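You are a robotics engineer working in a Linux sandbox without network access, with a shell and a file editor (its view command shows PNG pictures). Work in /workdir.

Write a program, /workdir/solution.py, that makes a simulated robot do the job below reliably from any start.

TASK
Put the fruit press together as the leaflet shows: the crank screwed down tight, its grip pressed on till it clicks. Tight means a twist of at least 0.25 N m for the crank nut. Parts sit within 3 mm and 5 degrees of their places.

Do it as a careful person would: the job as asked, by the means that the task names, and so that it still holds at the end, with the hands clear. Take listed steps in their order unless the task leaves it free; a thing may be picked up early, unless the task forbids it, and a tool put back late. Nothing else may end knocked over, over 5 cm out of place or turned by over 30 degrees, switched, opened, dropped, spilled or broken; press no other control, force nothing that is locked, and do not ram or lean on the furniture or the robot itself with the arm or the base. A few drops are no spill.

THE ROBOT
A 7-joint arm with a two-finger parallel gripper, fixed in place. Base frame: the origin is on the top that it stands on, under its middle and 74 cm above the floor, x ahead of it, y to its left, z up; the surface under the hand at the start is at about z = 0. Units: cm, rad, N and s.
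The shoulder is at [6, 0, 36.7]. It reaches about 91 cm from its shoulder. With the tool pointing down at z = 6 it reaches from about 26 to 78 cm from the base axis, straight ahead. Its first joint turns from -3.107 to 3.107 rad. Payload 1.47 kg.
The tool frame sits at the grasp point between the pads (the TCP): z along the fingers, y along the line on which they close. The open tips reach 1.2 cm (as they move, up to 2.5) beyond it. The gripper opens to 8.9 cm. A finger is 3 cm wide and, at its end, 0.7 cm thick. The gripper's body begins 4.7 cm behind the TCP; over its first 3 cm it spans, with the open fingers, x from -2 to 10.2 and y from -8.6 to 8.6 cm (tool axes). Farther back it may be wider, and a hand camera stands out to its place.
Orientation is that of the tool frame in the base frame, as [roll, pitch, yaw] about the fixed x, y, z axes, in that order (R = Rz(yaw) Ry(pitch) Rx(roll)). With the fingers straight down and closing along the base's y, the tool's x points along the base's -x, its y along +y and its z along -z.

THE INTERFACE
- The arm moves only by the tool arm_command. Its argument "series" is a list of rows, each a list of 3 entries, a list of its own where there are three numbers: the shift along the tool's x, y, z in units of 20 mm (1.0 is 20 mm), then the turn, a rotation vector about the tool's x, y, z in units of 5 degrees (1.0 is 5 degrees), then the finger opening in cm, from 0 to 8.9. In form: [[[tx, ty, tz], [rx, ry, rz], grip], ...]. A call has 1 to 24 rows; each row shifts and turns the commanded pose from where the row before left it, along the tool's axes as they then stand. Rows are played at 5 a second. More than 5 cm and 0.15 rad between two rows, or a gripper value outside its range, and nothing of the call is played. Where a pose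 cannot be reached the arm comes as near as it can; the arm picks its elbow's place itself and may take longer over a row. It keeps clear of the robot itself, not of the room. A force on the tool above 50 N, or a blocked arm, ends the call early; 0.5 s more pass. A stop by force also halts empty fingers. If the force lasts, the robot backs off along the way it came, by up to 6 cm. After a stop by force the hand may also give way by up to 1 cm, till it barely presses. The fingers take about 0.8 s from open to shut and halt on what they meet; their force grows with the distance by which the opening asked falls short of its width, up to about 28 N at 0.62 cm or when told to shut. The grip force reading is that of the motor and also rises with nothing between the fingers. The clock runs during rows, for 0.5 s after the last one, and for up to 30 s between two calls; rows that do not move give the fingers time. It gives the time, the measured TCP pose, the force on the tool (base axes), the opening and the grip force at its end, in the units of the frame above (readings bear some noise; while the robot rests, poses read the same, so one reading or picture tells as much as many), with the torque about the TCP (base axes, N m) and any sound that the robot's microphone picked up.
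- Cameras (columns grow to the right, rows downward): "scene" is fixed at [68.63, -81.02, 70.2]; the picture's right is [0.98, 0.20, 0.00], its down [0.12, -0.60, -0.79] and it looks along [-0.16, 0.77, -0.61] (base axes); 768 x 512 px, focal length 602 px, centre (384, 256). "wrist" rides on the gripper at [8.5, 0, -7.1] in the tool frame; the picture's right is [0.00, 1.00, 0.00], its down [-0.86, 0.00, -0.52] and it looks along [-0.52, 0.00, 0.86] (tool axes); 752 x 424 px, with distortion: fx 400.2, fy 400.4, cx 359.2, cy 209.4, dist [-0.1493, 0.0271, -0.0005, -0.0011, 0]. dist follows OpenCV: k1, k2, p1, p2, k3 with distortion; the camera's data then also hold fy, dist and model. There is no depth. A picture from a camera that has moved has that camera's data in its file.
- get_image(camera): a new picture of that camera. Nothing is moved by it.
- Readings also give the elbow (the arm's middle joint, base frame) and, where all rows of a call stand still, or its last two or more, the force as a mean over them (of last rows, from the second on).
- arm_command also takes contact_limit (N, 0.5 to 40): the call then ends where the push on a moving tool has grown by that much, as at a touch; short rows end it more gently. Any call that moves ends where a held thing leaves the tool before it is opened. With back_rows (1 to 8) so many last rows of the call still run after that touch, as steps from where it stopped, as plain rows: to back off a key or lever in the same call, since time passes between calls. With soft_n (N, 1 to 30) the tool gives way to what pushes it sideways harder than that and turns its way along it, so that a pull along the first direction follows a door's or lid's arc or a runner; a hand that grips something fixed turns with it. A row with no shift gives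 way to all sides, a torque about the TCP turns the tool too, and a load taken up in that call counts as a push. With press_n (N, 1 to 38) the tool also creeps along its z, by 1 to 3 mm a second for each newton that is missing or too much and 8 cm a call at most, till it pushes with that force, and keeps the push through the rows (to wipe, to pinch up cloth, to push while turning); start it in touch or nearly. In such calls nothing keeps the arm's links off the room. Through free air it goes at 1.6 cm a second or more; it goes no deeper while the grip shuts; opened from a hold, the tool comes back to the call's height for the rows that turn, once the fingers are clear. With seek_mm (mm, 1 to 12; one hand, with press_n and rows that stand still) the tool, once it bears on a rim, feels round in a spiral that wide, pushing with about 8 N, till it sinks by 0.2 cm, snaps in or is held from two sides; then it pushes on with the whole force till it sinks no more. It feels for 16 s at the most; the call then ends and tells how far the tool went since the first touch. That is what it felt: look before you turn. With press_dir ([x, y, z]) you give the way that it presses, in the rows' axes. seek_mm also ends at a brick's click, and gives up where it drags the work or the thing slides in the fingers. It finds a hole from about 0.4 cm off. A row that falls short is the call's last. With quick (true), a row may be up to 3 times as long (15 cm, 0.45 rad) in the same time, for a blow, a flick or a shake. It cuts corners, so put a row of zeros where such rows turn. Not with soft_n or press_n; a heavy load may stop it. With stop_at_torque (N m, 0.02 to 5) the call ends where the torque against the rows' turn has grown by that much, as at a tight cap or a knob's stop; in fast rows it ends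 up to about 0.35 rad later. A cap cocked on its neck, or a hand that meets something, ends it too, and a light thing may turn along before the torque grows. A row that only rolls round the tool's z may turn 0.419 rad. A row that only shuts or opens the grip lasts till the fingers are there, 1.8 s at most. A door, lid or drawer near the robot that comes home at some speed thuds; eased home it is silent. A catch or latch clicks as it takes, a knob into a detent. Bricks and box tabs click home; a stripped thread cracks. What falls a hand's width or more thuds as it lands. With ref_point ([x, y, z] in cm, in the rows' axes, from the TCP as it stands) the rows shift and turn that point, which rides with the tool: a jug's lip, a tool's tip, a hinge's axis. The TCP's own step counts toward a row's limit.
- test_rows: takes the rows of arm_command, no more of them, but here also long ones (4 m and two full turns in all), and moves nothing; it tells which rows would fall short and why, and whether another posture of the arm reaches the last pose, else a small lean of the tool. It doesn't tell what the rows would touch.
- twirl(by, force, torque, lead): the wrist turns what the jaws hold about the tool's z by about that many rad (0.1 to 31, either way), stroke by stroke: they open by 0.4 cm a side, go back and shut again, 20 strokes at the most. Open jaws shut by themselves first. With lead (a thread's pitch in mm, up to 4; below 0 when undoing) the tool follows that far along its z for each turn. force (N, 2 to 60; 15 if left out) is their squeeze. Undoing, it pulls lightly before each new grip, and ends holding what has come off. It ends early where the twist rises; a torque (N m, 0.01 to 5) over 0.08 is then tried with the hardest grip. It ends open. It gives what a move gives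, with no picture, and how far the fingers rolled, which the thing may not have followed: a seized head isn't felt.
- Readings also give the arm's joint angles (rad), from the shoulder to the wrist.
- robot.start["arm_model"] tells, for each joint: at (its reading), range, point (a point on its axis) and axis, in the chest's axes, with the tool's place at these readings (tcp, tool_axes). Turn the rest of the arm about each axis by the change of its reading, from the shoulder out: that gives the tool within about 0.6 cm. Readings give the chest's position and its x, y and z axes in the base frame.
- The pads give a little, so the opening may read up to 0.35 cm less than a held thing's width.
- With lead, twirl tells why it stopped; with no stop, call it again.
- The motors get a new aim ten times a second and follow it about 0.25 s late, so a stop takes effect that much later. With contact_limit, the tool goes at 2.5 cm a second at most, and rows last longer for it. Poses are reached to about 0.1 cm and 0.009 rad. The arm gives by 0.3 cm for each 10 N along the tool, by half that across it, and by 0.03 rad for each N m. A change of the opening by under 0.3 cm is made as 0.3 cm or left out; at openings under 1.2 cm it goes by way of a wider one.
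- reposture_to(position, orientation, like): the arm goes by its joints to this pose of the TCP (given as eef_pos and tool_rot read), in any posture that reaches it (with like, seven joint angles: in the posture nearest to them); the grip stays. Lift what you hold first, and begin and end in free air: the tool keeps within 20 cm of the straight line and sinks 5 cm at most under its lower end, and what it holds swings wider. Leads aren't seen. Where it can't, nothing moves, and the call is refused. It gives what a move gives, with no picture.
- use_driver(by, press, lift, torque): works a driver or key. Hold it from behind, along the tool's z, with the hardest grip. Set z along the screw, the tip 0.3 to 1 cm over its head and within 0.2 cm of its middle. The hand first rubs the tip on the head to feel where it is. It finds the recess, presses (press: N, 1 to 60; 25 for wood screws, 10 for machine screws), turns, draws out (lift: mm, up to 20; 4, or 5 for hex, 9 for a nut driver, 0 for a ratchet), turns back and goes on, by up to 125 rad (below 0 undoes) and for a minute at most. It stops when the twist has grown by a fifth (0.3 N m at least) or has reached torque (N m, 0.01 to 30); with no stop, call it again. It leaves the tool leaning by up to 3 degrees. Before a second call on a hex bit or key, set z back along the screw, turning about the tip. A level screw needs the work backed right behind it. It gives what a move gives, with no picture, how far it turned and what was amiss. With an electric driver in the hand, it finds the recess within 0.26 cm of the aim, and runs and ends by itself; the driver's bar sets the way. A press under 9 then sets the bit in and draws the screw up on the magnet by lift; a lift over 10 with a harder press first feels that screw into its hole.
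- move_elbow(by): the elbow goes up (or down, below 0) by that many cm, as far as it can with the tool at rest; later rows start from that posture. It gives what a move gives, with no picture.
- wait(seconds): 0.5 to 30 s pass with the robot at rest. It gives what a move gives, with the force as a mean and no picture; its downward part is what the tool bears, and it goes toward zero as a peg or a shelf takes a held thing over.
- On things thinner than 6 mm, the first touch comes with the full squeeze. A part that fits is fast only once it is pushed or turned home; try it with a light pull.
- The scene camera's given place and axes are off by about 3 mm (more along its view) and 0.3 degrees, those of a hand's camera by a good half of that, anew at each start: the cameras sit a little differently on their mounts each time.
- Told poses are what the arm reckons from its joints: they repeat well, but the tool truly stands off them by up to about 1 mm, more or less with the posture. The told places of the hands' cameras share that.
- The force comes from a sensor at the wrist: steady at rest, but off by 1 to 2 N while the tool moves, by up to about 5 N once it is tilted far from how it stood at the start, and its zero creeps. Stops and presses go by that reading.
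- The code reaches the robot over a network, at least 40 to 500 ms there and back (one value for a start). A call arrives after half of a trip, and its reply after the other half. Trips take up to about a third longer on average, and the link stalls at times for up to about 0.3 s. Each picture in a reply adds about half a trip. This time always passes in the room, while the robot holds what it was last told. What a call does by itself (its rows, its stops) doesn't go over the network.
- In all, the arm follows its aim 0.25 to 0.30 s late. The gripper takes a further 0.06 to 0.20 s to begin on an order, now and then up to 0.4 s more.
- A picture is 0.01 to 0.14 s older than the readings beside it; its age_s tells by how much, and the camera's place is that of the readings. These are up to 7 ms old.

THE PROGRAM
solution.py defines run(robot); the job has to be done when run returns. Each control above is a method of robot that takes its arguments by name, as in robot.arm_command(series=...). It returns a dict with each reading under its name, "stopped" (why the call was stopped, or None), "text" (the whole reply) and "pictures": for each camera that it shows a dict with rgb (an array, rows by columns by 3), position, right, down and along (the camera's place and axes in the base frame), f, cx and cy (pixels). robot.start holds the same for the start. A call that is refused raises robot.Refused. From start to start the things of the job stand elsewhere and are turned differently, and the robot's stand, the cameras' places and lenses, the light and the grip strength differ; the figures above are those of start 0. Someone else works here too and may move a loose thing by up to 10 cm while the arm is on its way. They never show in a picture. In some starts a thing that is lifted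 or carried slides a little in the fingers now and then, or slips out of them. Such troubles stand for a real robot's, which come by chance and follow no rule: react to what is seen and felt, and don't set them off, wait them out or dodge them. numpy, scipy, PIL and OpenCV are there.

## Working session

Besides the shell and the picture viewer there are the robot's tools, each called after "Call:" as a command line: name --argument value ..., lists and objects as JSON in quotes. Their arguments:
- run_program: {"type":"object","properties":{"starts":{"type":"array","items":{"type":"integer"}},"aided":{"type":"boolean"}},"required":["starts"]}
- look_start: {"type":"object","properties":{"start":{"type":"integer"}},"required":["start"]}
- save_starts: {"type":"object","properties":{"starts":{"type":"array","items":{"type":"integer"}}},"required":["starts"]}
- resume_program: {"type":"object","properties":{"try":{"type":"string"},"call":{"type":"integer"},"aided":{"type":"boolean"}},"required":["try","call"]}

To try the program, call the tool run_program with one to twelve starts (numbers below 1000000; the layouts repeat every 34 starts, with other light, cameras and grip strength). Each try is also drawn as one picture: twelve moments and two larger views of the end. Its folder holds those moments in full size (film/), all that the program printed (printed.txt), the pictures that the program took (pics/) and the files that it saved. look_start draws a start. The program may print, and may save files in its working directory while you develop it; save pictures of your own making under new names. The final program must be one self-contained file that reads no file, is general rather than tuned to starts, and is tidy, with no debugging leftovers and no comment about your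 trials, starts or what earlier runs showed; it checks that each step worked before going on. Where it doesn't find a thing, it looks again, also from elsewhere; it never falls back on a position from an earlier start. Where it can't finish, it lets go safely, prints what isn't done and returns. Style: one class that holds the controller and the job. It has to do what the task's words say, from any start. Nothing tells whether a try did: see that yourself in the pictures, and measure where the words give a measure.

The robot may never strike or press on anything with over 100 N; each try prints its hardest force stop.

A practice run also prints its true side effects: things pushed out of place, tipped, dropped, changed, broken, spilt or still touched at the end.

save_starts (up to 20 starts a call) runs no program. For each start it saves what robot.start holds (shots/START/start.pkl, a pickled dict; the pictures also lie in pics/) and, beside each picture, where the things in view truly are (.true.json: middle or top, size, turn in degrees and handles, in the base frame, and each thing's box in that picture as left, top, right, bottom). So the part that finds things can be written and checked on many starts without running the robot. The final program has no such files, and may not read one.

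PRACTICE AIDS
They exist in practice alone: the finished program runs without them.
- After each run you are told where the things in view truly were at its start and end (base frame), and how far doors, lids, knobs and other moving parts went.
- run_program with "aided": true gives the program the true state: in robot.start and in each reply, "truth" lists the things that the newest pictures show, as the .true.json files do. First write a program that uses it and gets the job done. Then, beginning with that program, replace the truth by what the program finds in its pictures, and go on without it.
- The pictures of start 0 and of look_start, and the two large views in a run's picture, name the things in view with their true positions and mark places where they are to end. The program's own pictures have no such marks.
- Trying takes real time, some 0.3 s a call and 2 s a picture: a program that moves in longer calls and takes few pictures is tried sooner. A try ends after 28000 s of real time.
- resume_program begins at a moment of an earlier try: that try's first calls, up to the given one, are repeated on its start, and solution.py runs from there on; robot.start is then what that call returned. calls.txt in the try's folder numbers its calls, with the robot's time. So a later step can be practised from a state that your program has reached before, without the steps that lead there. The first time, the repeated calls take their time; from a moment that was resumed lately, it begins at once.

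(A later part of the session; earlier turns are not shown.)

View /workdir/runs/053_start270/film.png

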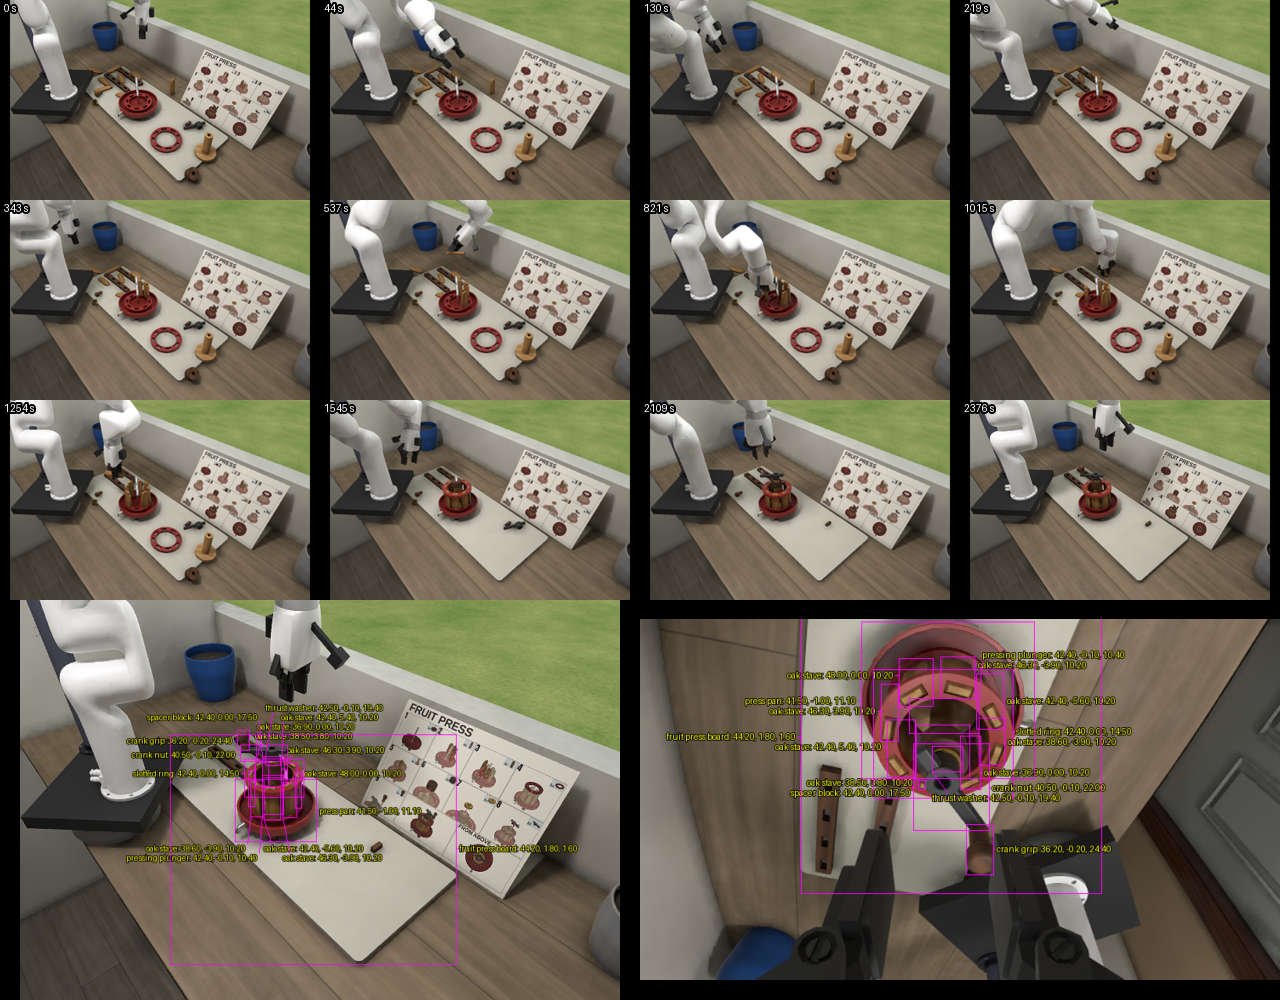

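View /workdir/runs/053_start267/film.png

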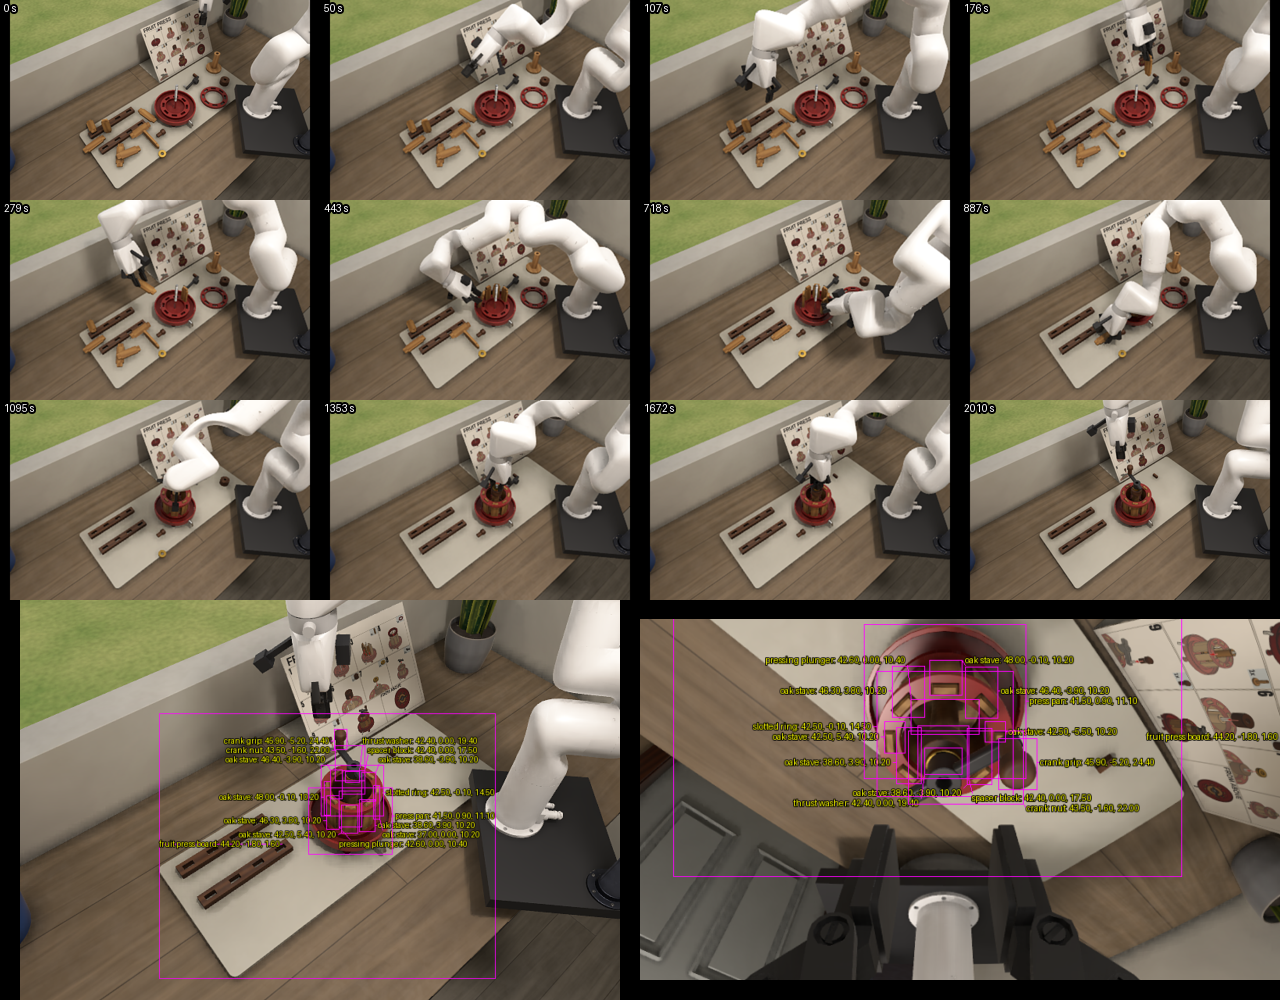

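```bash
cd /workdir && sed -n 1,18p solution.py && sed -n 2494,2622p solution.py
```

```text
"""Puts the fruit press together: eight staves, ring, plunger, spacer, washer, crank nut and grip.

Every part is found by fitting its shape to pictures, is measured again in the fingers, is put on under
force control and is then looked at in its place. Lengths are in cm, poses are 4 x 4 matrices.
"""
from types import SimpleNamespace as Record

import cv2
import numpy as np
from scipy.optimize import least_squares
from scipy.spatial import ConvexHull
from scipy.spatial.transform import Rotation

# ---------------------------------------------------------------------------------------------- geometry

X, Y, Z = np.eye(3)
DEG = np.pi / 180

        return met

    def tighten(self, nut):
        """Grips the hub and turns it by small steps. The fingers slip round the hub till they bear on the bar, so the
        twist comes and goes at first. Tells whether it rose to tight, or stayed near that for long."""
        self.rest()
        free, before, twists, tight = self.moment[2], self.joints[6], np.zeros(1), False
        self.fingers(CRANK_OPENING - 1.5)
        while not tight and len(twists) < 60 and (len(twists) < 16 or twists[-12:].max() > 0.1):
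            self.play([self.aim @ turned(0.03 if twists[-1] < 0.2 else 0.022)] * 3)
            twists = np.append(twists, self.moment[2] - free)
            tight = twists[-1] > TIGHT or (twists > 0.7 * TIGHT).sum() > 22
        nut.frame = nut.frame @ turned(before - self.joints[6])
        self.fingers(CRANK_OPENING)
        return tight

    def screw_down(self, met=False):
        """Runs the nut down the spindle and tightens it. Tells whether it is tight and is seen down on the washer."""
        nut, in_place = self.part("nut"), self.hover_over_crank(self.part("nut"))
        for _ in range(30):
            if not (in_place and self.measure_crank(nut, [self.snap()]) and self.straddle(nut)):
                self.find_press()
                in_place = self.measure_crank(nut, self.look(self.on_press(21), 22, 2)) and self.hover_over_crank(nut)
                continue
            tight, met = (self.tighten(nut), False) if met else (False, self.push_round(nut))
            in_place = self.shift(2.8 * Z, 0.7, contact_limit=6)
            if tight:
                return any(self.measure_crank(nut, self.look(self.on_press(21), 22, count))
                           and abs(nut.frame[2, 3] - self.on_press(NUT_SEAT)[2]) < 0.25 for count in (2, 3, 3))
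        return False

    def fit_nut(self):
        seats = pose(SPINDLE_TOP * Z) @ around(24)
        return (self.part("nut") or self.fit_part("nut", seats, 0.0, self.put_nut)) and self.screw_down()

    def on_pin(self, free):
        """Whether the held grip is stopped both ways when it is moved along the crank; beside the pin it isn't.
        Free is the force read before it touched."""
        start, along, stops = self.aim, self.part("nut").frame[:3, 0], 0
        for way in (along, -along):
            for length in spaced(0.1, 0.7, 0.1):
                self.play([shifted(start, length * way)] * 3)
                if (free - self.force) @ way > 1.3:
                    stops += 1
                    break
            self.line(start, 0.2)
        return stops == 2 and self.holding()

    def put_grip(self, seats):
        """Stands the held grip on the crank's pin. It dabs about for the pin, since rubbing would turn the crank,
        and lets go only when it feels the pin inside."""
        mouth = PIN_TOP - CRANK_BAR[2][1]
        visit = self.bring_over(seats, mouth + 0.8)
        if not visit:
            return
        self.rest()
        free = self.force
        for offset in DABS:
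            seat = shifted(visit.seat, offset)
            if self.holding():
                self.line(self.hold_at(shifted(seat, (mouth + 0.3) * Z)), 0.5)
            if not self.sink(seat, mouth - 0.8, 3.5, 0.08):
                return
            if self.height_over(seat) < mouth - 0.4:
                if self.sink(seat, 0.5, 4.0, 0.12) and self.shift(0.15 * Z) and self.on_pin(free):
                    if self.sink(seat, 0.1, 4.0, 0.12):
                        self.let_go(visit.opening)
                return
            self.shift(0.35 * Z)

    def fit_grip(self):
        """Puts the grip on the crank's pin and presses it home. Tells whether it clicked and is seen in its seat."""
        nut, self.clicked = self.part("nut"), False
        for _ in range(16):
            self.measure_crank(nut, self.look(apply(nut.frame, (PIN + 3 * Z)[None])[0], 21, 2))
            seats, grips = nut.frame @ GRIP_SEAT @ around(24), self.choose("grip")
            offset = grips[0].frame[:3, 3] - seats[0, :3, 3] if grips else None
            if grips and norm(offset[:2]) < 0.45 and abs(offset[2]) < 1.9:
                if self.clicked and self.sits(grips[0], seats[0]):
                    return self.accept(grips[0], seats[0])
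                self.press_on(grips[0], apply(grips[0].frame, GRIP_HEIGHT * Z[None])[0], 38)
            elif self.fetch(grips, seats):
                self.put_grip(seats)
            self.put_aside()
        return False

    # The whole job

    def steps(self):
        return [("finding the press", self.find_workplace),
                ("finding the parts", self.survey),
                ("the first four staves", lambda: self.fit_staves(PAN_SLOTS[:4])),
                ("the other four staves", lambda: self.fit_staves(PAN_SLOTS)),
                ("the ring", self.fit_ring),
                ("the plunger", lambda: self.fit_round_part("plunger", PAN_FLOOR, SPINDLE_TOP)),
                ("the spacer", lambda: self.fit_round_part("spacer", SPACER_SEAT, SPINDLE_TOP)),
                ("the washer", lambda: self.fit_round_part("washer", WASHER_SEAT, SPINDLE_TOP)),
                ("the crank nut", self.fit_nut),
                ("the grip", self.fit_grip),
                ("checking that the crank is still tight", lambda: self.screw_down(met=True)),
                ("the last look over all parts", self.review)]

    def attempt(self, step):
        """Runs a step, and runs it again if a call in it is refused or a calculation breaks down."""
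        for _ in range(4):
            try:
                self.put_aside()
                return step()
            except (self.robot.Refused, ArithmeticError, LookupError, ValueError, AttributeError, TypeError) as error:
                print("Starting the step again after:", repr(error))
                self.aim = self.tool
        return False

    def build(self):
        """Does the steps in their order, up to the first that fails, and leaves the hand empty and clear."""
        steps = self.steps()
        while steps and self.attempt(steps[0][1]):
            steps.pop(0)
        self.attempt(self.step_back)
        print("Not done: " + ", ".join(name for name, _ in steps) if steps else "The press is put together.")

    def step_back(self):
        if self.board is not None:
            self.get_clear()
            self.shift(min(max(40 - self.tool[2, 3], 0), 8) * Z, contact_limit=10)


def run(robot):
    PressBuilder(robot).build()
```

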